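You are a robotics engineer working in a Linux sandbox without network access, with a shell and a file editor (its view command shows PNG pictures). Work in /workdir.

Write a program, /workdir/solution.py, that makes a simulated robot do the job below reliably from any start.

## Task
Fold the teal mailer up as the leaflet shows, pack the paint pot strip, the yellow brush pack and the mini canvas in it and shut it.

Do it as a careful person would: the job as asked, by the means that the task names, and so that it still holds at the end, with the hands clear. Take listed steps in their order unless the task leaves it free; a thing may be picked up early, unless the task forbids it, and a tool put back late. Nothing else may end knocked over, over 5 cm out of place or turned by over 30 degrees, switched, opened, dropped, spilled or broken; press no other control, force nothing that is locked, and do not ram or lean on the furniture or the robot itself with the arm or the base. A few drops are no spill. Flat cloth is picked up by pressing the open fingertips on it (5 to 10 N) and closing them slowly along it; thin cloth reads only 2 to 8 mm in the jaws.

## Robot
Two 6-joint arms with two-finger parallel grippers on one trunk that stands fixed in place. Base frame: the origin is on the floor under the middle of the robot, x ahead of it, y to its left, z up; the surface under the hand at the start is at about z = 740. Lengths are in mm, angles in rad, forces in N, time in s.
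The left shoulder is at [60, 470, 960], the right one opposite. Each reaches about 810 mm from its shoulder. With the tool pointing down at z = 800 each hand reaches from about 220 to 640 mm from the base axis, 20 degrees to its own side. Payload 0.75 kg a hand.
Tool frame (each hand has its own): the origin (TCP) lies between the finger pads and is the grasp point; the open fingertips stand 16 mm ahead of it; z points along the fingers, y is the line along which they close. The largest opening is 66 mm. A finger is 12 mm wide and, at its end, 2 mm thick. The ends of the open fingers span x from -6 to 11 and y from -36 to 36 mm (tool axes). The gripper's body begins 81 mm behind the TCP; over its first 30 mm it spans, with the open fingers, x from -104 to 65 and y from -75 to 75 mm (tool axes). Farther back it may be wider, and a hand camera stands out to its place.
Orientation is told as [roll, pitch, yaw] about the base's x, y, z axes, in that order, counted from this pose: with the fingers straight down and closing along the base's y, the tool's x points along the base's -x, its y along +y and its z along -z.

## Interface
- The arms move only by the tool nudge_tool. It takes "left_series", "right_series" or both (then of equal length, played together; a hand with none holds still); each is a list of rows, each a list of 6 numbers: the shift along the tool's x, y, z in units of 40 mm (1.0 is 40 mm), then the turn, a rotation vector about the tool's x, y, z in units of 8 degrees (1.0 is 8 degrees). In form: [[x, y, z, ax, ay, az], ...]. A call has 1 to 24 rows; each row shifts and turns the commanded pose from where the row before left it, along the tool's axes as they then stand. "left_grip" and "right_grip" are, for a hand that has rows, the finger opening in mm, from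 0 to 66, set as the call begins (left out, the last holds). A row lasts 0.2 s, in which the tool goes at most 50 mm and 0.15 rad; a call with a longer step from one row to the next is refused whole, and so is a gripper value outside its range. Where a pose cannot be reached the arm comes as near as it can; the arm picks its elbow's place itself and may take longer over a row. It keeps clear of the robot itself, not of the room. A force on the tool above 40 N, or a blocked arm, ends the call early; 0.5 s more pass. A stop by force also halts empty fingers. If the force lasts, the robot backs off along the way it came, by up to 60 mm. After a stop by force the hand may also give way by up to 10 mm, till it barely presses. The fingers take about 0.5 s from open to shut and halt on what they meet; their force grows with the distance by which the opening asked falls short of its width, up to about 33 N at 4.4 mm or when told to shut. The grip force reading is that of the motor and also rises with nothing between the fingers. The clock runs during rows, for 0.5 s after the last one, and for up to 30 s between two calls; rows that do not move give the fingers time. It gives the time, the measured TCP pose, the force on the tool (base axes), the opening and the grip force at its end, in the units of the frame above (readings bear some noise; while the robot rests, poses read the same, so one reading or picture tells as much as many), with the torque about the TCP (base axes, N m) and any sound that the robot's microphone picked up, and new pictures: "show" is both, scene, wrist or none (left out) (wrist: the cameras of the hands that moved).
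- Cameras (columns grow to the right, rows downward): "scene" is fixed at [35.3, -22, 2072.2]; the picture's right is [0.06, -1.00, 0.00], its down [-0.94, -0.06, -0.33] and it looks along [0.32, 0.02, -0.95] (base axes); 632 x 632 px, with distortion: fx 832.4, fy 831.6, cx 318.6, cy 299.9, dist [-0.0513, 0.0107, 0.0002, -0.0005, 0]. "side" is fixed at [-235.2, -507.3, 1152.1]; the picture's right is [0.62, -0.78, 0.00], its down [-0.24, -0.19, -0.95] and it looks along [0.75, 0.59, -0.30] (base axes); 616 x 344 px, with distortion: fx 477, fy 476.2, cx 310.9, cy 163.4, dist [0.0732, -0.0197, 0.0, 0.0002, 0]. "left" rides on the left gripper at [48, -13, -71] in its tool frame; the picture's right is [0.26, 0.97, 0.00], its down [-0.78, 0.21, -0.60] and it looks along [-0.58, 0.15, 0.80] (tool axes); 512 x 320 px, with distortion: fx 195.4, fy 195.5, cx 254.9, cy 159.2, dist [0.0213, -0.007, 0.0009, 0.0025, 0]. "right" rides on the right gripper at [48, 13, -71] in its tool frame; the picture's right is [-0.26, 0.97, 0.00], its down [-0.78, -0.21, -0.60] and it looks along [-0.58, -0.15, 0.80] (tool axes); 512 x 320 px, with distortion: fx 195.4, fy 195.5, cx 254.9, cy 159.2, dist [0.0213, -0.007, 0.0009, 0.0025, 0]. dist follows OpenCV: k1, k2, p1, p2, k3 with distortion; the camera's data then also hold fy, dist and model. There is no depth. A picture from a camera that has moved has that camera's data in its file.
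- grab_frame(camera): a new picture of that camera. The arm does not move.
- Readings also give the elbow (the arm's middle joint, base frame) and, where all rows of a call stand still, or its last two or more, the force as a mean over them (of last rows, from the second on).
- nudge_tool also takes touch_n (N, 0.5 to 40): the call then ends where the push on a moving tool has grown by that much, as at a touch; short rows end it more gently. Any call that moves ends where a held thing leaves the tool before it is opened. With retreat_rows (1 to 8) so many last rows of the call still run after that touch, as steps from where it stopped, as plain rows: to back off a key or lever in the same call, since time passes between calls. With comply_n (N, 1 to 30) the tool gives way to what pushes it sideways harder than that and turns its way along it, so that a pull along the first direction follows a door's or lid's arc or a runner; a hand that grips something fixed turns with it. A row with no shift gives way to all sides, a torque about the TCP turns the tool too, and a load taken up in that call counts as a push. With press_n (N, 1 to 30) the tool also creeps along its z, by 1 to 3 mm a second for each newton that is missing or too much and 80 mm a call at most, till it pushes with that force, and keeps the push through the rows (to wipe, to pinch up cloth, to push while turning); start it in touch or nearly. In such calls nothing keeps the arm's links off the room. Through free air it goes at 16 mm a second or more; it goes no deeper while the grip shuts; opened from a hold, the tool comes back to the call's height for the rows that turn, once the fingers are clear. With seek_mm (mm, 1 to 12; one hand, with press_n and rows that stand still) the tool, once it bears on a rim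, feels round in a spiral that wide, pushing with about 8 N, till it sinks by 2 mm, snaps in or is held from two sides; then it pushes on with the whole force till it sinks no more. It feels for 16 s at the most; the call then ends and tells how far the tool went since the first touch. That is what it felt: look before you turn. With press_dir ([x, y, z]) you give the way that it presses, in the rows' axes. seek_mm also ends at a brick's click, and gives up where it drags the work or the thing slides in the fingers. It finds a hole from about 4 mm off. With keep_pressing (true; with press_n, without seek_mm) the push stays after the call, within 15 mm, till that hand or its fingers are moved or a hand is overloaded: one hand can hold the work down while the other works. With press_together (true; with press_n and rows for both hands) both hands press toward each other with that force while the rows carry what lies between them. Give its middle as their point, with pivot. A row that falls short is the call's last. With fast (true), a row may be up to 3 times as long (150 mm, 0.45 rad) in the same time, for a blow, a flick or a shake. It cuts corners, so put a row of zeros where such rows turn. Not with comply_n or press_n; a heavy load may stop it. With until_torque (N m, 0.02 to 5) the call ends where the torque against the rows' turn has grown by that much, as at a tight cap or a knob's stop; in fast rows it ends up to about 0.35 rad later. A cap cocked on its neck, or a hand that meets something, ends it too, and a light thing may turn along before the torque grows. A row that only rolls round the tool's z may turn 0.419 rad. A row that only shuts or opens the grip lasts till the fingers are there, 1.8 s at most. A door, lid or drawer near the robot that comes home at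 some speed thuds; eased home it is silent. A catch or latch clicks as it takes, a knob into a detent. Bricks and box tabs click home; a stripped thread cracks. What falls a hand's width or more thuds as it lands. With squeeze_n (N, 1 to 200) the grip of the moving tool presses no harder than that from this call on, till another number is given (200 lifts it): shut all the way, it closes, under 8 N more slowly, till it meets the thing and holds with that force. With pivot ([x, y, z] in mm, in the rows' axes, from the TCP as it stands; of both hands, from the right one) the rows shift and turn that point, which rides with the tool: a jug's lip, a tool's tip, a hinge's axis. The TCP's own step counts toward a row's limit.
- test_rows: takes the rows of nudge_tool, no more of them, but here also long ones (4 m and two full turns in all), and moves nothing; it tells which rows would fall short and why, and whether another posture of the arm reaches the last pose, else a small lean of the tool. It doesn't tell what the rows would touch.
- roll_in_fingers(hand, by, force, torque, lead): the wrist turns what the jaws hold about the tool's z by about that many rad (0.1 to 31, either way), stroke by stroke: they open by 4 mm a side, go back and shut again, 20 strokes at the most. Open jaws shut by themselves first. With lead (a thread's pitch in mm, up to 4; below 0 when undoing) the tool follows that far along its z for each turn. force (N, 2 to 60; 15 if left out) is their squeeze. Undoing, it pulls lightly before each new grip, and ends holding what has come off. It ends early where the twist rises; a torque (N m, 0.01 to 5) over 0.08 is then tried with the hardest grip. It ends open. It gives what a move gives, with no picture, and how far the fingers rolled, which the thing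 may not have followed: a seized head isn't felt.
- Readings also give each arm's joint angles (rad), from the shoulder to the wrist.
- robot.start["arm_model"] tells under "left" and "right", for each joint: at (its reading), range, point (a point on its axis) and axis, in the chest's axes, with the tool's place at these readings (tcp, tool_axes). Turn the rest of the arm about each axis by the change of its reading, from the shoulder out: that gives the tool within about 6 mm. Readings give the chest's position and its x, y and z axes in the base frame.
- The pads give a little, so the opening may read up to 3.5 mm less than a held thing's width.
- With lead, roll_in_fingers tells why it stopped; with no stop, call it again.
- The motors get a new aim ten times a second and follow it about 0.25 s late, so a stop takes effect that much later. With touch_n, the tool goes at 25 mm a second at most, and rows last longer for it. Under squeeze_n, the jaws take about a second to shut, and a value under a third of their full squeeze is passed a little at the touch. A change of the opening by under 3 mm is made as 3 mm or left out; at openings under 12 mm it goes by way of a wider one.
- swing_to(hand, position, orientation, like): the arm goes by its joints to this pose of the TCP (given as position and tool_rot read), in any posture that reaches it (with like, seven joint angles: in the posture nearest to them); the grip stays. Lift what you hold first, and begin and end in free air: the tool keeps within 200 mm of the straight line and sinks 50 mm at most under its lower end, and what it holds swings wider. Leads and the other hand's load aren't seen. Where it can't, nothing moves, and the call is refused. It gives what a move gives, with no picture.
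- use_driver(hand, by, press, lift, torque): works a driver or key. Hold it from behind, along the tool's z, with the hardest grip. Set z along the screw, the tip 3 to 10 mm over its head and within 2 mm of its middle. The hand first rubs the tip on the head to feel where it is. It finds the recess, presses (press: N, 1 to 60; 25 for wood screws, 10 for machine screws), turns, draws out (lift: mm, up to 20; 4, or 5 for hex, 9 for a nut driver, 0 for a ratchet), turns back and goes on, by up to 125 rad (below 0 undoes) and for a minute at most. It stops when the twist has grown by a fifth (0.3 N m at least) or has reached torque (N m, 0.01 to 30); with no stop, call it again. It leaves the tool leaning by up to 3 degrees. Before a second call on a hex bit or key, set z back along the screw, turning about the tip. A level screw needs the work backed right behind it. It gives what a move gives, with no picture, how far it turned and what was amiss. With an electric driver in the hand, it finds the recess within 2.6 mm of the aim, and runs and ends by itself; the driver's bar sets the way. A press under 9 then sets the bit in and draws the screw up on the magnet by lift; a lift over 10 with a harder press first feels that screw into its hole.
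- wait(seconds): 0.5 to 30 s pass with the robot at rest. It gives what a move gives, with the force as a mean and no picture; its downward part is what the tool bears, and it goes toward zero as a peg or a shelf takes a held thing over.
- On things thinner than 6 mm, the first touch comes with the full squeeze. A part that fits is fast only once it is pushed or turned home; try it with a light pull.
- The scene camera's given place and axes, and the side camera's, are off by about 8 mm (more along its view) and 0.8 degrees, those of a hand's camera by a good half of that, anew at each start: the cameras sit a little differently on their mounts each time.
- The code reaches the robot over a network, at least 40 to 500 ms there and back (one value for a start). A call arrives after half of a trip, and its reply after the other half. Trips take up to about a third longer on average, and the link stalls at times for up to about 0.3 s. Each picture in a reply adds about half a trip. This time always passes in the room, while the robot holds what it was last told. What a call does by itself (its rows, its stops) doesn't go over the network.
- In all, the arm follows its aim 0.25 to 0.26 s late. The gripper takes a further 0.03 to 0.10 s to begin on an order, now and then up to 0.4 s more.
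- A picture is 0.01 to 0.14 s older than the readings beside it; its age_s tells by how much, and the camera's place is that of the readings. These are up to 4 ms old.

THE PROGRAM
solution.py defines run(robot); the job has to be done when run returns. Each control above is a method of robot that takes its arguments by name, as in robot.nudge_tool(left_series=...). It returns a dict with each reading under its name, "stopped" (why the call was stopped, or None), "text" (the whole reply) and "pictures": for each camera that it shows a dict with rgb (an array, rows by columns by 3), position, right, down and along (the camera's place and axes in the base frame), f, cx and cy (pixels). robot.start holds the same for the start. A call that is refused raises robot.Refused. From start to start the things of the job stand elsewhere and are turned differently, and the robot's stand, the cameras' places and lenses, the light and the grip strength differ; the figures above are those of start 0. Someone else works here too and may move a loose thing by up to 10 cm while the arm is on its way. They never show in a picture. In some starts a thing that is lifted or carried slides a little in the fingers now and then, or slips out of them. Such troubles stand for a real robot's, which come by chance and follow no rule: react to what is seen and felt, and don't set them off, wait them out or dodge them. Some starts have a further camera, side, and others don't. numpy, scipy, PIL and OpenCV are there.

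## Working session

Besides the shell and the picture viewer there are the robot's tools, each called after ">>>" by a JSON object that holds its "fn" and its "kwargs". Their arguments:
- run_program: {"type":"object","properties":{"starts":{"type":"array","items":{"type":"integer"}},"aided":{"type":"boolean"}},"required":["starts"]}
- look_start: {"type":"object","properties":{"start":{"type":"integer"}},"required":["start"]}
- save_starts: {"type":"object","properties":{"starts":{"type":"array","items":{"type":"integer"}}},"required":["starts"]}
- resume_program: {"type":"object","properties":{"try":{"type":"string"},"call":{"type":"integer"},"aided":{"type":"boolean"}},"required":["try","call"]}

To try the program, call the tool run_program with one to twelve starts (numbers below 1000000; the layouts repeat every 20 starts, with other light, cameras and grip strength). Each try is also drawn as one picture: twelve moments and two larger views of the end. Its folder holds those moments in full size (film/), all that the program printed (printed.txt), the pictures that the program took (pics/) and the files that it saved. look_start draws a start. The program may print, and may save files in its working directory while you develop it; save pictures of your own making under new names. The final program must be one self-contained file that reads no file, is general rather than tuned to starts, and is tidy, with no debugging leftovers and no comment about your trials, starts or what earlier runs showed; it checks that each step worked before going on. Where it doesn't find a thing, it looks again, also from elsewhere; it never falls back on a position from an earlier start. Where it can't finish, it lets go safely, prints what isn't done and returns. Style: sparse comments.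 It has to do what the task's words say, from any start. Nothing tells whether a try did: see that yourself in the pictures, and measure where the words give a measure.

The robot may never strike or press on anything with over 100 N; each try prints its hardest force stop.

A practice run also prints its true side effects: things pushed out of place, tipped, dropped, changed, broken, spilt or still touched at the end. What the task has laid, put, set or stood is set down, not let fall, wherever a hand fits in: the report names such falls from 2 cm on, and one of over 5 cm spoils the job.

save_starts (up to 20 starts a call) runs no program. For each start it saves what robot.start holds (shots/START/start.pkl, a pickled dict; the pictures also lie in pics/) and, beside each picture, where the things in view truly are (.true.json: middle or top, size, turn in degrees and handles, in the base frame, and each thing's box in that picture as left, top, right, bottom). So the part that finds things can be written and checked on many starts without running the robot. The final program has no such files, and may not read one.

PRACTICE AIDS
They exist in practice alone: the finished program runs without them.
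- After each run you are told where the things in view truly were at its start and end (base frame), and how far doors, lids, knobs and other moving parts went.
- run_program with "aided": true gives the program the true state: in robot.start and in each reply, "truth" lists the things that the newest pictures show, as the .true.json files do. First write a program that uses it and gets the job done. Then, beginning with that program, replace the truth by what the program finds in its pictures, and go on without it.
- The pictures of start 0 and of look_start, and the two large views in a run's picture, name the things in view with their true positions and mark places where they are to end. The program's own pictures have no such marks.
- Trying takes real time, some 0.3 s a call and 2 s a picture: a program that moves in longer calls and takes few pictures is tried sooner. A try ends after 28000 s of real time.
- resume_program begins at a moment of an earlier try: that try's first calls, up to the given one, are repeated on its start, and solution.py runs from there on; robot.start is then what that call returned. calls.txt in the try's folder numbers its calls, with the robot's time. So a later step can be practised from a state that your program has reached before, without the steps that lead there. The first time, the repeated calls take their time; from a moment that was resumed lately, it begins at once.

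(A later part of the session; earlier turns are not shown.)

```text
truly, parts that move: teal mailer left back ear turns from 90 (shut) to 0 (open) degrees: 0 at the start, -76.9 to 151.2 on the way, 89.6 at the end; teal mailer left outer wall turns from 90 (shut) to 0 (open) degrees: 0 at the start, -0.1 to 90.4 on the way, 89.6 at the end; teal mailer left wall top turns from 90 (shut) to 0 (open) degrees: 0 at the start, -0.1 to 99.2 on the way, 80.8 at the end; teal mailer right inner wall turns from 90 (shut) to 0 (open) degrees: 0 at the start, 0 to 116.8 on the way, 98.7 at the end; teal mailer left inner wall turns from 90 (shut) to 0 (open) degrees: 0 at the start, 0 to 113.3 on the way, 98.4 at the end; teal mailer right wall top turns from 90 (shut) to 0 (open) degrees: 0 at the start, -0.2 to 99.6 on the way, 80.5 at the end; teal mailer right back ear turns from 90 (shut) to 0 (open) degrees: 0 at the start, -76.9 to 148.3 on the way, 89.6 at the end; teal mailer right outer wall turns from 90 (shut) to 0 (open) degrees: 0 at the start, 0 to 90.4 on the way, 89.6 at the end

start 213: the program ran to its end; ended at 1316 s after 682 calls; force stops 0; side effects: none; picture: runs/086_start213/film.png
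truly, at the start (base frame, mm): teal mailer middle [307.0, -22.0, 741.0], turned -82.0 degrees; paint pot strip middle [467.0, 380.0, 749.0], turned 76.0 degrees; teal mailer inside top [311.0, -22.0, 743.0], turned -82.0 degrees; yellow brush pack middle [541.0, -344.0, 748.0], turned 149.0 degrees; mini canvas middle [347.0, -329.0, 748.0], turned -162.0 degrees; teal mailer left outer wall middle [288.0, 110.0, 741.0], turned to 0.0 degrees (shut 90.0, open 0.0); teal mailer left back ear middle [378.0, 117.0, 741.0], turned to 0.0 degrees (shut 90.0, open 0.0); teal mailer left wall top middle [284.0, 142.0, 741.0], turned to 0.0 degrees (shut 90.0, open 0.0); teal mailer left inner wall middle [279.0, 174.0, 741.0], turned to 0.0 degrees (shut 90.0, open 0.0); teal mailer left front ear middle [200.0, 91.0, 741.0], turned to -0.0 degrees (shut 90.0, open 0.0); teal mailer back wall middle [397.0, -9.0, 741.0], turned to -0.0 degrees (shut 90.0, open 0.0); teal mailer left lid wing middle [471.0, 116.0, 741.0], turned to 0.0 degrees (shut 90.0, open 0.0); teal mailer front wall middle [217.0, -35.0, 741.0], turned to 0.0 degrees (shut 90.0, open 0.0); teal mailer lid middle [486.0, 3.0, 741.0], turned to -0.0 degrees (shut 90.0, open 0.0); teal mailer right outer wall middle [326.0, -154.0, 741.0], turned to 0.0 degrees (shut 90.0, open 0.0); teal mailer right wall top middle [330.0, -186.0, 741.0], turned to 0.0 degrees (shut 90.0, open 0.0)
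truly, at the end (base frame, mm): teal mailer middle [423.0, 16.0, 741.0], turned -93.0 degrees; paint pot strip middle [452.0, 16.0, 752.0], turned 87.0 degrees; teal mailer inside top [427.0, 16.0, 743.0], turned -93.0 degrees; yellow brush pack middle [412.0, 19.0, 751.0], turned 87.0 degrees; mini canvas middle [431.0, 20.0, 769.0], turned -93.0 degrees; teal mailer left wall top middle [428.0, 116.0, 801.0], turned to 80.9 degrees (shut 90.0, open 0.0); teal mailer right wall top middle [418.0, -84.0, 801.0], turned to 80.4 degrees (shut 90.0, open 0.0); teal mailer left front ear middle [394.0, 118.0, 770.0], turned to 89.5 degrees (shut 90.0, open 0.0); teal mailer left outer wall middle [428.0, 120.0, 771.0], turned to 89.6 degrees (shut 90.0, open 0.0); teal mailer left inner wall middle [428.0, 113.0, 773.0], turned to 98.3 degrees (shut 90.0, open 0.0); teal mailer right front ear middle [383.0, -82.0, 770.0], turned to 89.5 degrees (shut 90.0, open 0.0); teal mailer left lid wing middle [428.0, 108.0, 776.0], turned to 90.4 degrees (shut 90.0, open 0.0); teal mailer right outer wall middle [418.0, -87.0, 771.0], turned to 89.6 degrees (shut 90.0, open 0.0); teal mailer right inner wall middle [418.0, -80.0, 773.0], turned to 98.8 degrees (shut 90.0, open 0.0); teal mailer right lid wing middle [419.0, -74.0, 776.0], turned to 94.0 degrees (shut 90.0, open 0.0); teal mailer left back ear middle [462.0, 115.0, 769.0], turned to 89.6 degrees (shut 90.0, open 0.0)
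truly, parts that move: teal mailer left outer wall turns from 90 (shut) to 0 (open) degrees: 0 at the start, 0 to 90.4 on the way, 89.6 at the end; teal mailer left back ear turns from 90 (shut) to 0 (open) degrees: 0 at the start, -78.4 to 154.3 on the way, 89.6 at the end; teal mailer left wall top turns from 90 (shut) to 0 (open) degrees: 0 at the start, -0.2 to 99.5 on the way, 80.9 at the end; teal mailer left inner wall turns from 90 (shut) to 0 (open) degrees: 0 at the start, 0 to 109.9 on the way, 98.3 at the end; teal mailer left front ear turns from 90 (shut) to 0 (open) degrees: -0 at the start, -76.8 to 151.5 on the way, 89.5 at the end; teal mailer back wall turns from 90 (shut) to 0 (open) degrees: -0 at the start, -0.1 to 162.2 on the way, 91 at the end; teal mailer left lid wing turns from 90 (shut) to 0 (open) degrees: 0 at the start, -27.9 to 156.4 on the way, 90.4 at the end; teal mailer front wall turns from 90 (shut) to 0 (open) degrees: 0 at the start, 0 to 162 on the way, 89.3 at the end

start 214: the program ran to its end; ended at 1452 s after 729 calls; force stops 0; side effects: none; picture: runs/086_start214/film.png
truly, at the start (base frame, mm): teal mailer middle [339.0, 36.0, 741.0], turned -63.0 degrees; paint pot strip middle [659.0, 412.0, 749.0], turned -35.0 degrees; teal mailer inside top [342.0, 37.0, 743.0], turned -63.0 degrees; yellow brush pack middle [571.0, -391.0, 748.0], turned 98.0 degrees; mini canvas middle [368.0, -245.0, 748.0], turned -81.0 degrees; teal mailer right front ear middle [317.0, -118.0, 741.0], turned to -0.0 degrees (shut 90.0, open 0.0); teal mailer right outer wall middle [399.0, -83.0, 741.0], turned to 0.0 degrees (shut 90.0, open 0.0); teal mailer right wall top middle [414.0, -112.0,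 741.0], turned to 0.0 degrees (shut 90.0, open 0.0); teal mailer right inner wall middle [429.0, -141.0, 741.0], turned to 0.0 degrees (shut 90.0, open 0.0); teal mailer left outer wall middle [278.0, 154.0, 741.0], turned to 0.0 degrees (shut 90.0, open 0.0); teal mailer left back ear middle [361.0, 190.0, 741.0], turned to 0.0 degrees (shut 90.0, open 0.0); teal mailer left wall top middle [264.0, 183.0, 741.0], turned to 0.0 degrees (shut 90.0, open 0.0); teal mailer left inner wall middle [249.0, 212.0, 741.0], turned to 0.0 degrees (shut 90.0, open 0.0); teal mailer front wall middle [258.0, -6.0, 741.0], turned to 0.0 degrees (shut 90.0, open 0.0); teal mailer back wall middle [420.0, 77.0, 741.0], turned to -0.0 degrees (shut 90.0, open 0.0); teal mailer left front ear middle [201.0, 108.0, 741.0], turned to -0.0 degrees (shut 90.0, open 0.0)
truly, at the end (base frame, mm): teal mailer middle [392.0, 10.0, 741.0], turned -95.0 degrees; paint pot strip middle [439.0, 3.0, 752.0], turned 86.0 degrees; teal mailer inside top [396.0, 10.0, 743.0], turned -95.0 degrees; yellow brush pack middle [378.0, 8.0, 751.0], turned 86.0 degrees; mini canvas middle [401.0, 11.0, 763.0], turned -94.0 degrees; teal mailer right wall top middle [384.0, -90.0, 801.0], turned to 80.5 degrees (shut 90.0, open 0.0); teal mailer left wall top middle [401.0, 110.0, 801.0], turned to 80.5 degrees (shut 90.0, open 0.0); teal mailer left front ear middle [366.0, 113.0, 770.0], turned to 89.5 degrees (shut 90.0, open 0.0); teal mailer right outer wall middle [384.0, -93.0, 771.0], turned to 89.6 degrees (shut 90.0, open 0.0); teal mailer right front ear middle [350.0, -87.0, 770.0], turned to 89.5 degrees (shut 90.0, open 0.0); teal mailer left outer wall middle [401.0, 113.0, 771.0], turned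 to 89.6 degrees (shut 90.0, open 0.0); teal mailer left inner wall middle [400.0, 106.0, 773.0], turned to 98.7 degrees (shut 90.0, open 0.0); teal mailer right inner wall middle [385.0, -86.0, 773.0], turned to 98.7 degrees (shut 90.0, open 0.0); teal mailer left lid wing middle [400.0, 101.0, 776.0], turned to 91.4 degrees (shut 90.0, open 0.0); teal mailer right lid wing middle [385.0, -80.0, 776.0], turned to 94.1 degrees (shut 90.0, open 0.0); teal mailer right back ear middle [418.0, -92.0, 769.0], turned to 89.6 degrees (shut 90.0, open 0.0)
truly, parts that move: teal mailer right front ear turns from 90 (shut) to 0 (open) degrees: -0 at the start, -71.4 to 155.3 on the way, 89.5 at the end; teal mailer right outer wall turns from 90 (shut) to 0 (open) degrees: 0 at the start, 0 to 90.4 on the way, 89.6 at the end; teal mailer right wall top turns from 90 (shut) to 0 (open) degrees: 0 at the start, -0.2 to 99.6 on the way, 80.5 at the end; teal mailer right inner wall turns from 90 (shut) to 0 (open) degrees: 0 at the start, 0 to 112.3 on the way, 98.7 at the end; teal mailer left outer wall turns from 90 (shut) to 0 (open) degrees: 0 at the start, 0 to 90.4 on the way, 89.6 at the end; teal mailer left back ear turns from 90 (shut) to 0 (open) degrees: 0 at the start, -77.4 to 151.5 on the way, 89.6 at the end; teal mailer left wall top turns from 90 (shut) to 0 (open) degrees: 0 at the start, -0.2 to 99.4 on the way, 80.5 at the end; teal mailer left inner wall turns from 90 (shut) to 0 (open) degrees: 0 at the start, 0 to 113.9 on the way, 98.7 at the end
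Trouble with packing the yellow brush pack: stopped in row 2 (right hand): the held thing left the tool; the commanded pose is now the measured one
Trouble with packing the yellow brush pack: a finger has landed on the yellow brush pack
Trouble with packing the yellow brush pack: stopped in row 6 (right hand): the held thing left the tool; the commanded pose is now the measured one

start 215: the program ran to its end; ended at 1305 s after 616 calls; force stops 0; side effects: none; picture: runs/086_start215/film.png
truly, at the start (base frame, mm): teal mailer middle [252.0, -54.0, 741.0], turned -84.0 degrees; paint pot strip middle [453.0, 234.0, 749.0], turned 29.0 degrees; teal mailer inside top [256.0, -53.0, 743.0], turned -84.0 degrees; yellow brush pack middle [379.0, -378.0, 748.0], turned 47.0 degrees; mini canvas middle [426.0, -247.0, 748.0], turned -86.0 degrees; teal mailer left back ear middle [328.0, 83.0, 741.0], turned to 0.0 degrees (shut 90.0, open 0.0); teal mailer left lid wing middle [421.0, 79.0, 741.0], turned to 0.0 degrees (shut 90.0, open 0.0); teal mailer left outer wall middle [238.0, 79.0, 741.0], turned to 0.0 degrees (shut 90.0, open 0.0); teal mailer left wall top middle [235.0, 111.0, 741.0], turned to 0.0 degrees (shut 90.0, open 0.0); teal mailer back wall middle [343.0, -44.0, 741.0], turned to -0.0 degrees (shut 90.0, open 0.0); teal mailer left inner wall middle [231.0, 144.0, 741.0], turned to 0.0 degrees (shut 90.0, open 0.0); teal mailer right inner wall middle [273.0, -251.0, 741.0], turned to 0.0 degrees (shut 90.0, open 0.0); teal mailer lid middle [432.0, -34.0, 741.0], turned to -0.0 degrees (shut 90.0, open 0.0); teal mailer right wall top middle [270.0, -218.0, 741.0], turned to 0.0 degrees (shut 90.0, open 0.0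); teal mailer right back ear middle [355.0, -171.0, 741.0], turned to 0.0 degrees (shut 90.0, open 0.0); teal mailer right outer wall middle [266.0, -186.0, 741.0], turned to 0.0 degrees (shut 90.0, open 0.0)
truly, at the end (base frame, mm): teal mailer middle [405.0, 11.0, 741.0], turned -96.0 degrees; paint pot strip middle [432.0, 6.0, 752.0], turned 85.0 degrees; teal mailer inside top [409.0, 10.0, 743.0], turned -96.0 degrees; yellow brush pack middle [392.0, 14.0, 751.0], turned 84.0 degrees; mini canvas middle [408.0, 11.0, 769.0], turned -96.0 degrees; teal mailer left wall top middle [415.0, 110.0, 801.0], turned to 81.1 degrees (shut 90.0, open 0.0); teal mailer right wall top middle [395.0, -89.0, 801.0], turned to 80.8 degrees (shut 90.0, open 0.0); teal mailer left front ear middle [381.0, 114.0, 770.0], turned to 89.5 degrees (shut 90.0, open 0.0); teal mailer left outer wall middle [416.0, 114.0, 771.0], turned to 89.6 degrees (shut 90.0, open 0.0); teal mailer right outer wall middle [394.0, -92.0, 771.0], turned to 89.6 degrees (shut 90.0, open 0.0); teal mailer right front ear middle [360.0, -85.0, 770.0], turned to 89.5 degrees (shut 90.0, open 0.0); teal mailer left inner wall middle [415.0, 106.0, 773.0], turned to 98.1 degrees (shut 90.0, open 0.0); teal mailer left lid wing middle [414.0, 101.0, 776.0], turned to 91.9 degrees (shut 90.0, open 0.0); teal mailer right inner wall middle [395.0, -85.0, 773.0], turned to 98.4 degrees (shut 90.0, open 0.0); teal mailer right lid wing middle [396.0, -81.0, 776.0], turned to 91.0 degrees (shut 90.0, open 0.0); teal mailer right back ear middle [428.0, -92.0, 769.0], turned to 89.6 degrees (shut 90.0, open 0.0)
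truly, parts that move: teal mailer left back ear turns from 90 (shut) to 0 (open) degrees: 0 at the start, -75.1 to 152 on the way, 89.6 at the end; teal mailer left lid wing turns from 90 (shut) to 0 (open) degrees: 0 at the start, -27 to 158.3 on the way, 91.9 at the end; teal mailer left outer wall turns from 90 (shut) to 0 (open) degrees: 0 at the start, 0 to 90.4 on the way, 89.6 at the end; teal mailer left wall top turns from 90 (shut) to 0 (open) degrees: 0 at the start, -0.2 to 99.5 on the way, 81.1 at the end; teal mailer back wall turns from 90 (shut) to 0 (open) degrees: -0 at the start, -0.1 to 161.4 on the way, 91.2 at the end; teal mailer left inner wall turns from 90 (shut) to 0 (open) degrees: 0 at the start, 0 to 110.3 on the way, 98.1 at the end; teal mailer right inner wall turns from 90 (shut) to 0 (open) degrees: 0 at the start, 0 to 109.2 on the way, 98.4 at the end; teal mailer lid turns from 90 (shut) to 0 (open) degrees: -0 at the start, -4.7 to 91.1 on the way, 91 at the end

start 216: the program ran to its end; ended at 1368 s after 618 calls; force stops 0; side effects: none; picture: runs/086_start216/film.png
truly, at the start (base frame, mm): teal mailer middle [350.0, -20.0, 741.0], turned -93.0 degrees; paint pot strip middle [442.0, 382.0, 749.0], turned 10.0 degrees; teal mailer inside top [354.0, -20.0, 743.0], turned -93.0 degrees; yellow brush pack middle [593.0, -249.0, 748.0], turned 50.0 degrees; mini canvas middle [454.0, -358.0, 748.0], turned 92.0 degrees; teal mailer left outer wall middle [358.0, 113.0, 741.0], turned to 0.0 degrees (shut 90.0, open 0.0); teal mailer left wall top middle [360.0, 146.0, 741.0], turned to 0.0 degrees (shut 90.0, open 0.0); teal mailer left front ear middle [268.0, 112.0, 741.0], turned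 to -0.0 degrees (shut 90.0, open 0.0); teal mailer left inner wall middle [362.0, 178.0, 741.0], turned to 0.0 degrees (shut 90.0, open 0.0); teal mailer right inner wall middle [339.0, -218.0, 741.0], turned to 0.0 degrees (shut 90.0, open 0.0); teal mailer right back ear middle [433.0, -152.0, 741.0], turned to 0.0 degrees (shut 90.0, open 0.0); teal mailer left back ear middle [447.0, 102.0, 741.0], turned to 0.0 degrees (shut 90.0, open 0.0); teal mailer right lid wing middle [525.0, -144.0, 741.0], turned to 0.0 degrees (shut 90.0, open 0.0); teal mailer right wall top middle [341.0, -185.0, 741.0], turned to 0.0 degrees (shut 90.0, open 0.0); teal mailer front wall middle [260.0, -15.0, 741.0], turned to 0.0 degrees (shut 90.0, open 0.0); teal mailer right outer wall middle [343.0, -153.0, 741.0], turned to 0.0 degrees (shut 90.0, open 0.0)
truly, at the end (base frame, mm): teal mailer middle [422.0, 7.0, 741.0], turned -95.0 degrees; paint pot strip middle [449.0, 4.0, 752.0], turned 85.0 degrees; teal mailer inside top [426.0, 7.0, 743.0], turned -95.0 degrees; yellow brush pack middle [407.0, 7.0, 751.0], turned 85.0 degrees; mini canvas middle [420.0, 5.0, 769.0], turned 85.0 degrees; teal mailer left wall top middle [431.0, 107.0, 801.0], turned to 80.4 degrees (shut 90.0, open 0.0); teal mailer right wall top middle [413.0, -92.0, 801.0], turned to 80.4 degrees (shut 90.0, open 0.0); teal mailer left front ear middle [397.0, 110.0, 770.0], turned to 89.5 degrees (shut 90.0, open 0.0); teal mailer left outer wall middle [432.0, 110.0, 771.0], turned to 89.6 degrees (shut 90.0, open 0.0); teal mailer right outer wall middle [413.0, -96.0, 771.0], turned to 89.6 degrees (shut 90.0, open 0.0); teal mailer right front ear middle [379.0, -89.0, 770.0], turned to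 89.5 degrees (shut 90.0, open 0.0); teal mailer left inner wall middle [431.0, 103.0, 773.0], turned to 98.8 degrees (shut 90.0, open 0.0); teal mailer right inner wall middle [413.0, -89.0, 773.0], turned to 98.8 degrees (shut 90.0, open 0.0); teal mailer left lid wing middle [430.0, 98.0, 776.0], turned to 93.6 degrees (shut 90.0, open 0.0); teal mailer right lid wing middle [414.0, -84.0, 776.0], turned to 89.9 degrees (shut 90.0, open 0.0); teal mailer right back ear middle [447.0, -95.0, 769.0], turned to 89.6 degrees (shut 90.0, open 0.0)
truly, parts that move: teal mailer left outer wall turns from 90 (shut) to 0 (open) degrees: 0 at the start, 0 to 90.5 on the way, 89.6 at the end; teal mailer left wall top turns from 90 (shut) to 0 (open) degrees: 0 at the start, -0.1 to 98.8 on the way, 80.4 at the end; teal mailer left front ear turns from 90 (shut) to 0 (open) degrees: -0 at the start, -76.7 to 156.8 on the way, 89.5 at the end; teal mailer left inner wall turns from 90 (shut) to 0 (open) degrees: 0 at the start, 0 to 113 on the way, 98.8 at the end; teal mailer right inner wall turns from 90 (shut) to 0 (open) degrees: 0 at the start, 0 to 113.3 on the way, 98.8 at the end; teal mailer right back ear turns from 90 (shut) to 0 (open) degrees: 0 at the start, -77.6 to 150.2 on the way, 89.6 at the end; teal mailer left back ear turns from 90 (shut) to 0 (open) degrees: 0 at the start, -77.6 to 149.2 on the way, 89.6 at the end; teal mailer right lid wing turns from 90 (shut) to 0 (open) degrees: 0 at the start, 0 to 154.5 on the way, 89.9 at the end

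start 217: the program ran to its end; ended at 1267 s after 637 calls; force stops 0; side effects: none; picture: runs/086_start217/film.png
truly, at the start (base frame, mm): teal mailer middle [338.0, 100.0, 741.0], turned -114.0 degrees; paint pot strip middle [580.0, 298.0, 749.0], turned 110.0 degrees; teal mailer inside top [342.0, 98.0, 743.0], turned -114.0 degrees; yellow brush pack middle [451.0, -267.0, 748.0], turned -103.0 degrees; mini canvas middle [258.0, -238.0, 748.0], turned 177.0 degrees; teal mailer front wall middle [255.0, 137.0, 741.0], turned to 0.0 degrees (shut 90.0, open 0.0); teal mailer back wall middle [421.0, 62.0, 741.0], turned to -0.0 degrees (shut 90.0, open 0.0); teal mailer left outer wall middle [393.0, 221.0, 741.0], turned to 0.0 degrees (shut 90.0, open 0.0); teal mailer left front ear middle [309.0, 253.0, 741.0], turned to -0.0 degrees (shut 90.0, open 0.0); teal mailer left wall top middle [406.0, 251.0, 741.0], turned to 0.0 degrees (shut 90.0, open 0.0); teal mailer left back ear middle [472.0, 178.0, 741.0], turned to 0.0 degrees (shut 90.0, open 0.0); teal mailer right outer wall middle [283.0, -22.0, 741.0], turned to 0.0 degrees (shut 90.0, open 0.0); teal mailer right front ear middle [204.0, 21.0, 741.0], turned to -0.0 degrees (shut 90.0, open 0.0); teal mailer left inner wall middle [420.0, 280.0, 741.0], turned to 0.0 degrees (shut 90.0, open 0.0); teal mailer right inner wall middle [256.0, -81.0, 741.0], turned to 0.0 degrees (shut 90.0, open 0.0); teal mailer right back ear middle [367.0, -53.0, 741.0], turned to 0.0 degrees (shut 90.0, open 0.0)
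truly, at the end (base frame, mm): teal mailer middle [423.0, 13.0, 741.0], turned -93.0 degrees; paint pot strip middle [451.0, 11.0, 752.0], turned 88.0 degrees; teal mailer inside top [427.0, 12.0, 743.0], turned -93.0 degrees; yellow brush pack middle [411.0, 12.0, 751.0], turned -93.0 degrees; mini canvas middle [425.0, 14.0, 769.0], turned 89.0 degrees; teal mailer left wall top middle [428.0, 113.0, 801.0], turned to 80.8 degrees (shut 90.0, open 0.0); teal mailer right wall top middle [418.0, -88.0, 801.0], turned to 81.2 degrees (shut 90.0, open 0.0); teal mailer left front ear middle [393.0, 114.0, 770.0], turned to 89.5 degrees (shut 90.0, open 0.0); teal mailer left outer wall middle [428.0, 116.0, 771.0], turned to 89.6 degrees (shut 90.0, open 0.0); teal mailer right front ear middle [383.0, -86.0, 770.0], turned to 89.5 degrees (shut 90.0, open 0.0); teal mailer right outer wall middle [418.0, -91.0, 771.0], turned to 89.6 degrees (shut 90.0, open 0.0); teal mailer left inner wall middle [428.0, 109.0, 773.0], turned to 98.4 degrees (shut 90.0, open 0.0); teal mailer left lid wing middle [427.0, 102.0, 776.0], turned to 96.4 degrees (shut 90.0, open 0.0); teal mailer right inner wall middle [418.0, -84.0, 773.0], turned to 98.0 degrees (shut 90.0, open 0.0); teal mailer right lid wing middle [418.0, -79.0, 776.0], turned to 91.9 degrees (shut 90.0, open 0.0); teal mailer left back ear middle [461.0, 111.0, 769.0], turned to 89.6 degrees (shut 90.0, open 0.0)
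truly, parts that move: teal mailer front wall turns from 90 (shut) to 0 (open) degrees: 0 at the start, 0 to 159.8 on the way, 89.2 at the end; teal mailer back wall turns from 90 (shut) to 0 (open) degrees: -0 at the start, -0.1 to 162.3 on the way, 91.2 at the end; teal mailer left outer wall turns from 90 (shut) to 0 (open) degrees: 0 at the start, 0 to 90.4 on the way, 89.6 at the end; teal mailer left front ear turns from 90 (shut) to 0 (open) degrees: -0 at the start, -70.4 to 152.1 on the way, 89.5 at the end; teal mailer left wall top turns from 90 (shut) to 0 (open) degrees: 0 at the start, -0.4 to 99.6 on the way, 80.8 at the end; teal mailer left back ear turns from 90 (shut) to 0 (open) degrees: 0 at the start, -78.5 to 152.3 on the way, 89.6 at the end; teal mailer right outer wall turns from 90 (shut) to 0 (open) degrees: 0 at the start, 0 to 90.4 on the way, 89.6 at the end; teal mailer right front ear turns from 90 (shut) to 0 (open) degrees: -0 at the start, -70.4 to 156.4 on the way, 89.5 at the end

start 218: the program ran to its end; ended at 1361 s after 662 calls; force stops 0; side effects: none; picture: runs/086_start218/film.png
truly, at the start (base frame, mm): teal mailer middle [296.0, -3.0, 741.0], turned -87.0 degrees; paint pot strip middle [330.0, 306.0, 749.0], turned 127.0 degrees; teal mailer inside top [300.0, -3.0, 743.0], turned -87.0 degrees; yellow brush pack middle [543.0, -291.0, 748.0], turned 88.0 degrees; mini canvas middle [455.0, -252.0, 748.0], turned -152.0 degrees; teal mailer right inner wall middle [308.0, -201.0, 741.0], turned to 0.0 degrees (shut 90.0, open 0.0); teal mailer right wall top middle [306.0, -169.0, 741.0], turned to 0.0 degrees (shut 90.0, open 0.0); teal mailer right back ear middle [393.0, -125.0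, 741.0], turned to 0.0 degrees (shut 90.0, open 0.0); teal mailer right outer wall middle [304.0, -136.0, 741.0], turned to 0.0 degrees (shut 90.0, open 0.0); teal mailer right lid wing middle [484.0, -106.0, 741.0], turned to 0.0 degrees (shut 90.0, open 0.0); teal mailer left outer wall middle [288.0, 130.0, 741.0], turned to 0.0 degrees (shut 90.0, open 0.0); teal mailer left wall top middle [286.0, 162.0, 741.0], turned to 0.0 degrees (shut 90.0, open 0.0); teal mailer left front ear middle [199.0, 119.0, 741.0], turned to -0.0 degrees (shut 90.0, open 0.0); teal mailer right front ear middle [214.0, -136.0, 741.0], turned to -0.0 degrees (shut 90.0, open 0.0); teal mailer left inner wall middle [284.0, 195.0, 741.0], turned to 0.0 degrees (shut 90.0, open 0.0); teal mailer left back ear middle [378.0, 129.0, 741.0], turned to 0.0 degrees (shut 90.0, open 0.0)
truly, at the end (base frame, mm): teal mailer middle [420.0, 16.0, 741.0], turned -92.0 degrees; paint pot strip middle [447.0, 14.0, 752.0], turned 88.0 degrees; teal mailer inside top [424.0, 16.0, 743.0], turned -92.0 degrees; yellow brush pack middle [406.0, 18.0, 751.0], turned 89.0 degrees; mini canvas middle [420.0, 16.0, 769.0], turned -91.0 degrees; teal mailer right wall top middle [418.0, -84.0, 801.0], turned to 81.3 degrees (shut 90.0, open 0.0); teal mailer left wall top middle [423.0, 116.0, 801.0], turned to 80.7 degrees (shut 90.0, open 0.0); teal mailer left front ear middle [389.0, 117.0, 770.0], turned to 89.5 degrees (shut 90.0, open 0.0); teal mailer right front ear middle [383.0, -83.0, 770.0], turned to 89.5 degrees (shut 90.0, open 0.0); teal mailer right outer wall middle [418.0, -88.0, 771.0], turned to 89.6 degrees (shut 90.0, open 0.0); teal mailer left outer wall middle [423.0,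 119.0, 771.0], turned to 89.6 degrees (shut 90.0, open 0.0); teal mailer right inner wall middle [418.0, -81.0, 773.0], turned to 97.9 degrees (shut 90.0, open 0.0); teal mailer left inner wall middle [423.0, 112.0, 773.0], turned to 98.6 degrees (shut 90.0, open 0.0); teal mailer right lid wing middle [418.0, -75.0, 776.0], turned to 94.4 degrees (shut 90.0, open 0.0); teal mailer left lid wing middle [423.0, 107.0, 776.0], turned to 90.9 degrees (shut 90.0, open 0.0); teal mailer right back ear middle [451.0, -85.0, 769.0], turned to 89.6 degrees (shut 90.0, open 0.0)
truly, parts that move: teal mailer right inner wall turns from 90 (shut) to 0 (open) degrees: 0 at the start, 0 to 108.2 on the way, 97.9 at the end; teal mailer right wall top turns from 90 (shut) to 0 (open) degrees: 0 at the start, -0.2 to 99.7 on the way, 81.3 at the end; teal mailer right back ear turns from 90 (shut) to 0 (open) degrees: 0 at the start, -77.6 to 154.9 on the way, 89.6 at the end; teal mailer right outer wall turns from 90 (shut) to 0 (open) degrees: 0 at the start, 0 to 90.4 on the way, 89.6 at the end; teal mailer right lid wing turns from 90 (shut) to 0 (open) degrees: 0 at the start, 0 to 162.5 on the way, 94.4 at the end; teal mailer left outer wall turns from 90 (shut) to 0 (open) degrees: 0 at the start, 0 to 90.4 on the way, 89.6 at the end; teal mailer left wall top turns from 90 (shut) to 0 (open) degrees: 0 at the start, -0.2 to 99.2 on the way, 80.7 at the end; teal mailer left front ear turns from 90 (shut) to 0 (open) degrees: -0 at the start, -73.7 to 150 on the way, 89.5 at the end

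start 219: the program ran to its end; ended at 1488 s after 625 calls; force stops 0; side effects: none; picture: runs/086_start219/film.png
truly, at the start (base frame, mm): teal mailer middle [342.0, -56.0, 741.0], turned -74.0 degrees; paint pot strip middle [468.0, 399.0, 749.0], turned -19.0 degrees; teal mailer inside top [346.0, -55.0, 743.0], turned -74.0 degrees; yellow brush pack middle [644.0, -223.0, 748.0], turned 118.0 degrees; mini canvas middle [286.0, -345.0, 748.0], turned 155.0 degrees; teal mailer left wall top middle [296.0, 103.0, 741.0], turned to 0.0 degrees (shut 90.0, open 0.0); teal mailer left inner wall middle [286.0, 134.0, 741.0], turned to 0.0 degrees (shut 90.0, open 0.0); teal mailer left outer wall middle [305.0, 72.0, 741.0], turned to 0.0 degrees (shut 90.0, open 0.0); teal mailer left back ear middle [392.0, 92.0, 741.0], turned to 0.0 degrees (shut 90.0, open 0.0); teal mailer right front ear middle [292.0, -203.0, 741.0], turned to -0.0 degrees (shut 90.0, open 0.0); teal mailer right outer wall middle [380.0, -183.0, 741.0], turned to 0.0 degrees (shut 90.0, open 0.0); teal mailer right wall top middle [389.0, -215.0, 741.0], turned to 0.0 degrees (shut 90.0, open 0.0); teal mailer front wall middle [255.0, -81.0, 741.0], turned to 0.0 degrees (shut 90.0, open 0.0); teal mailer left front ear middle [220.0, 41.0, 741.0], turned to -0.0 degrees (shut 90.0, open 0.0); teal mailer right inner wall middle [398.0, -246.0, 741.0], turned to 0.0 degrees (shut 90.0, open 0.0); teal mailer left lid wing middle [485.0, 105.0, 741.0], turned to 0.0 degrees (shut 90.0, open 0.0)
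truly, at the end (base frame, mm): teal mailer middle [432.0, 17.0, 741.0], turned -93.0 degrees; paint pot strip middle [458.0, 15.0, 752.0], turned -93.0 degrees; teal mailer inside top [436.0, 17.0, 743.0], turned -93.0 degrees; yellow brush pack middle [419.0, 11.0, 751.0], turned 87.0 degrees; mini canvas middle [435.0, 12.0, 769.0], turned 87.0 degrees; teal mailer left wall top middle [437.0, 117.0, 801.0], turned to 80.7 degrees (shut 90.0, open 0.0); teal mailer right wall top middle [427.0, -83.0, 801.0], turned to 81.4 degrees (shut 90.0, open 0.0); teal mailer left front ear middle [402.0, 119.0, 770.0], turned to 89.5 degrees (shut 90.0, open 0.0); teal mailer left outer wall middle [437.0, 120.0, 771.0], turned to 89.6 degrees (shut 90.0, open 0.0); teal mailer right front ear middle [393.0, -81.0, 770.0], turned to 89.5 degrees (shut 90.0, open 0.0); teal mailer left inner wall middle [437.0, 113.0, 773.0], turned to 98.5 degrees (shut 90.0, open 0.0); teal mailer right outer wall middle [427.0, -86.0, 771.0], turned to 89.6 degrees (shut 90.0, open 0.0); teal mailer left lid wing middle [436.0, 109.0, 776.0], turned to 90.9 degrees (shut 90.0, open 0.0); teal mailer right inner wall middle [427.0, -79.0, 772.0], turned to 97.9 degrees (shut 90.0, open 0.0); teal mailer right lid wing middle [427.0, -73.0, 776.0], turned to 94.9 degrees (shut 90.0, open 0.0); teal mailer left back ear middle [470.0, 115.0, 769.0], turned to 89.6 degrees (shut 90.0, open 0.0)
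truly, parts that move: teal mailer left wall top turns from 90 (shut) to 0 (open) degrees: 0 at the start, -0.1 to 99.2 on the way, 80.7 at the end; teal mailer left inner wall turns from 90 (shut) to 0 (open) degrees: 0 at the start, 0 to 109.9 on the way, 98.5 at the end; teal mailer left outer wall turns from 90 (shut) to 0 (open) degrees: 0 at the start, 0 to 90.4 on the way, 89.6 at the end; teal mailer left back ear turns from 90 (shut) to 0 (open) degrees: 0 at the start, -72.6 to 151.8 on the way, 89.6 at the end; teal mailer right front ear turns from 90 (shut) to 0 (open) degrees: -0 at the start, -72.8 to 152.6 on the way, 89.5 at the end; teal mailer right outer wall turns from 90 (shut) to 0 (open) degrees: 0 at the start, 0 to 90.4 on the way, 89.6 at the end; teal mailer right wall top turns from 90 (shut) to 0 (open) degrees: 0 at the start, -0.2 to 99.6 on the way, 81.4 at the end; teal mailer front wall turns from 90 (shut) to 0 (open) degrees: 0 at the start, 0 to 161.2 on the way, 89.2 at the end
```

```bash
cd /workdir; python3 - <<'E'
import cv2,glob,numpy as np
ims=[]
def last(d,cam): return sorted(glob.glob(f'{d}/pics/*_{cam}.png'),key=lambda x:int(x.split('/')[-1].split('_')[0]))[-1]
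for d in ['runs/085_start209']+[f'runs/086_start{s}' for s in range(210,220)]:
    best=None
    for cam in ('left','right'):
        im=cv2.imread(last(d,cam))
        hsv=cv2.cvtColor(im,cv2.COLOR_BGR2HSV)
        m=((hsv[...,0]>70)&(hsv[...,0]<100)&(hsv[...,1]>100)).sum()
        if best is None or m>best[0]: best=(m,im,last(d,cam))
    im=best[1].copy(); print(best[2])
    cv2.putText(im,d[-3:],(5,20),0,0.7,(0,0,255),2); ims.append(im)
ims.append(ims[0]*0)
cv2.imwrite('tmp/v.png',np.vstack([np.hstack(ims[i:i+4]) for i in range(0,12,4)]))
E
cat runs/086_start214/printed.txt; cat runs/086_start211/printed.txt; grep -n "left the tool" runs/086_start214/calls.txt | cut -c1-250
```

```text
runs/085_start209/pics/726_right.png
runs/086_start210/pics/759_right.png
runs/086_start211/pics/731_right.png
runs/086_start212/pics/681_left.png
runs/086_start213/pics/726_left.png
runs/086_start214/pics/773_right.png
runs/086_start215/pics/667_right.png
runs/086_start216/pics/669_right.png
runs/086_start217/pics/685_right.png
runs/086_start218/pics/709_left.png
runs/086_start219/pics/675_right.png
Trouble with packing the yellow brush pack: stopped in row 2 (right hand): the held thing left the tool; the commanded pose is now the measured one
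Trouble with packing the yellow brush pack: a finger has landed on the yellow brush pack
Trouble with packing the yellow brush pack: stopped in row 6 (right hand): the held thing left the tool; the commanded pose is now the measured one
Trouble with the right side wall: the jaws do not go down over the wall
```

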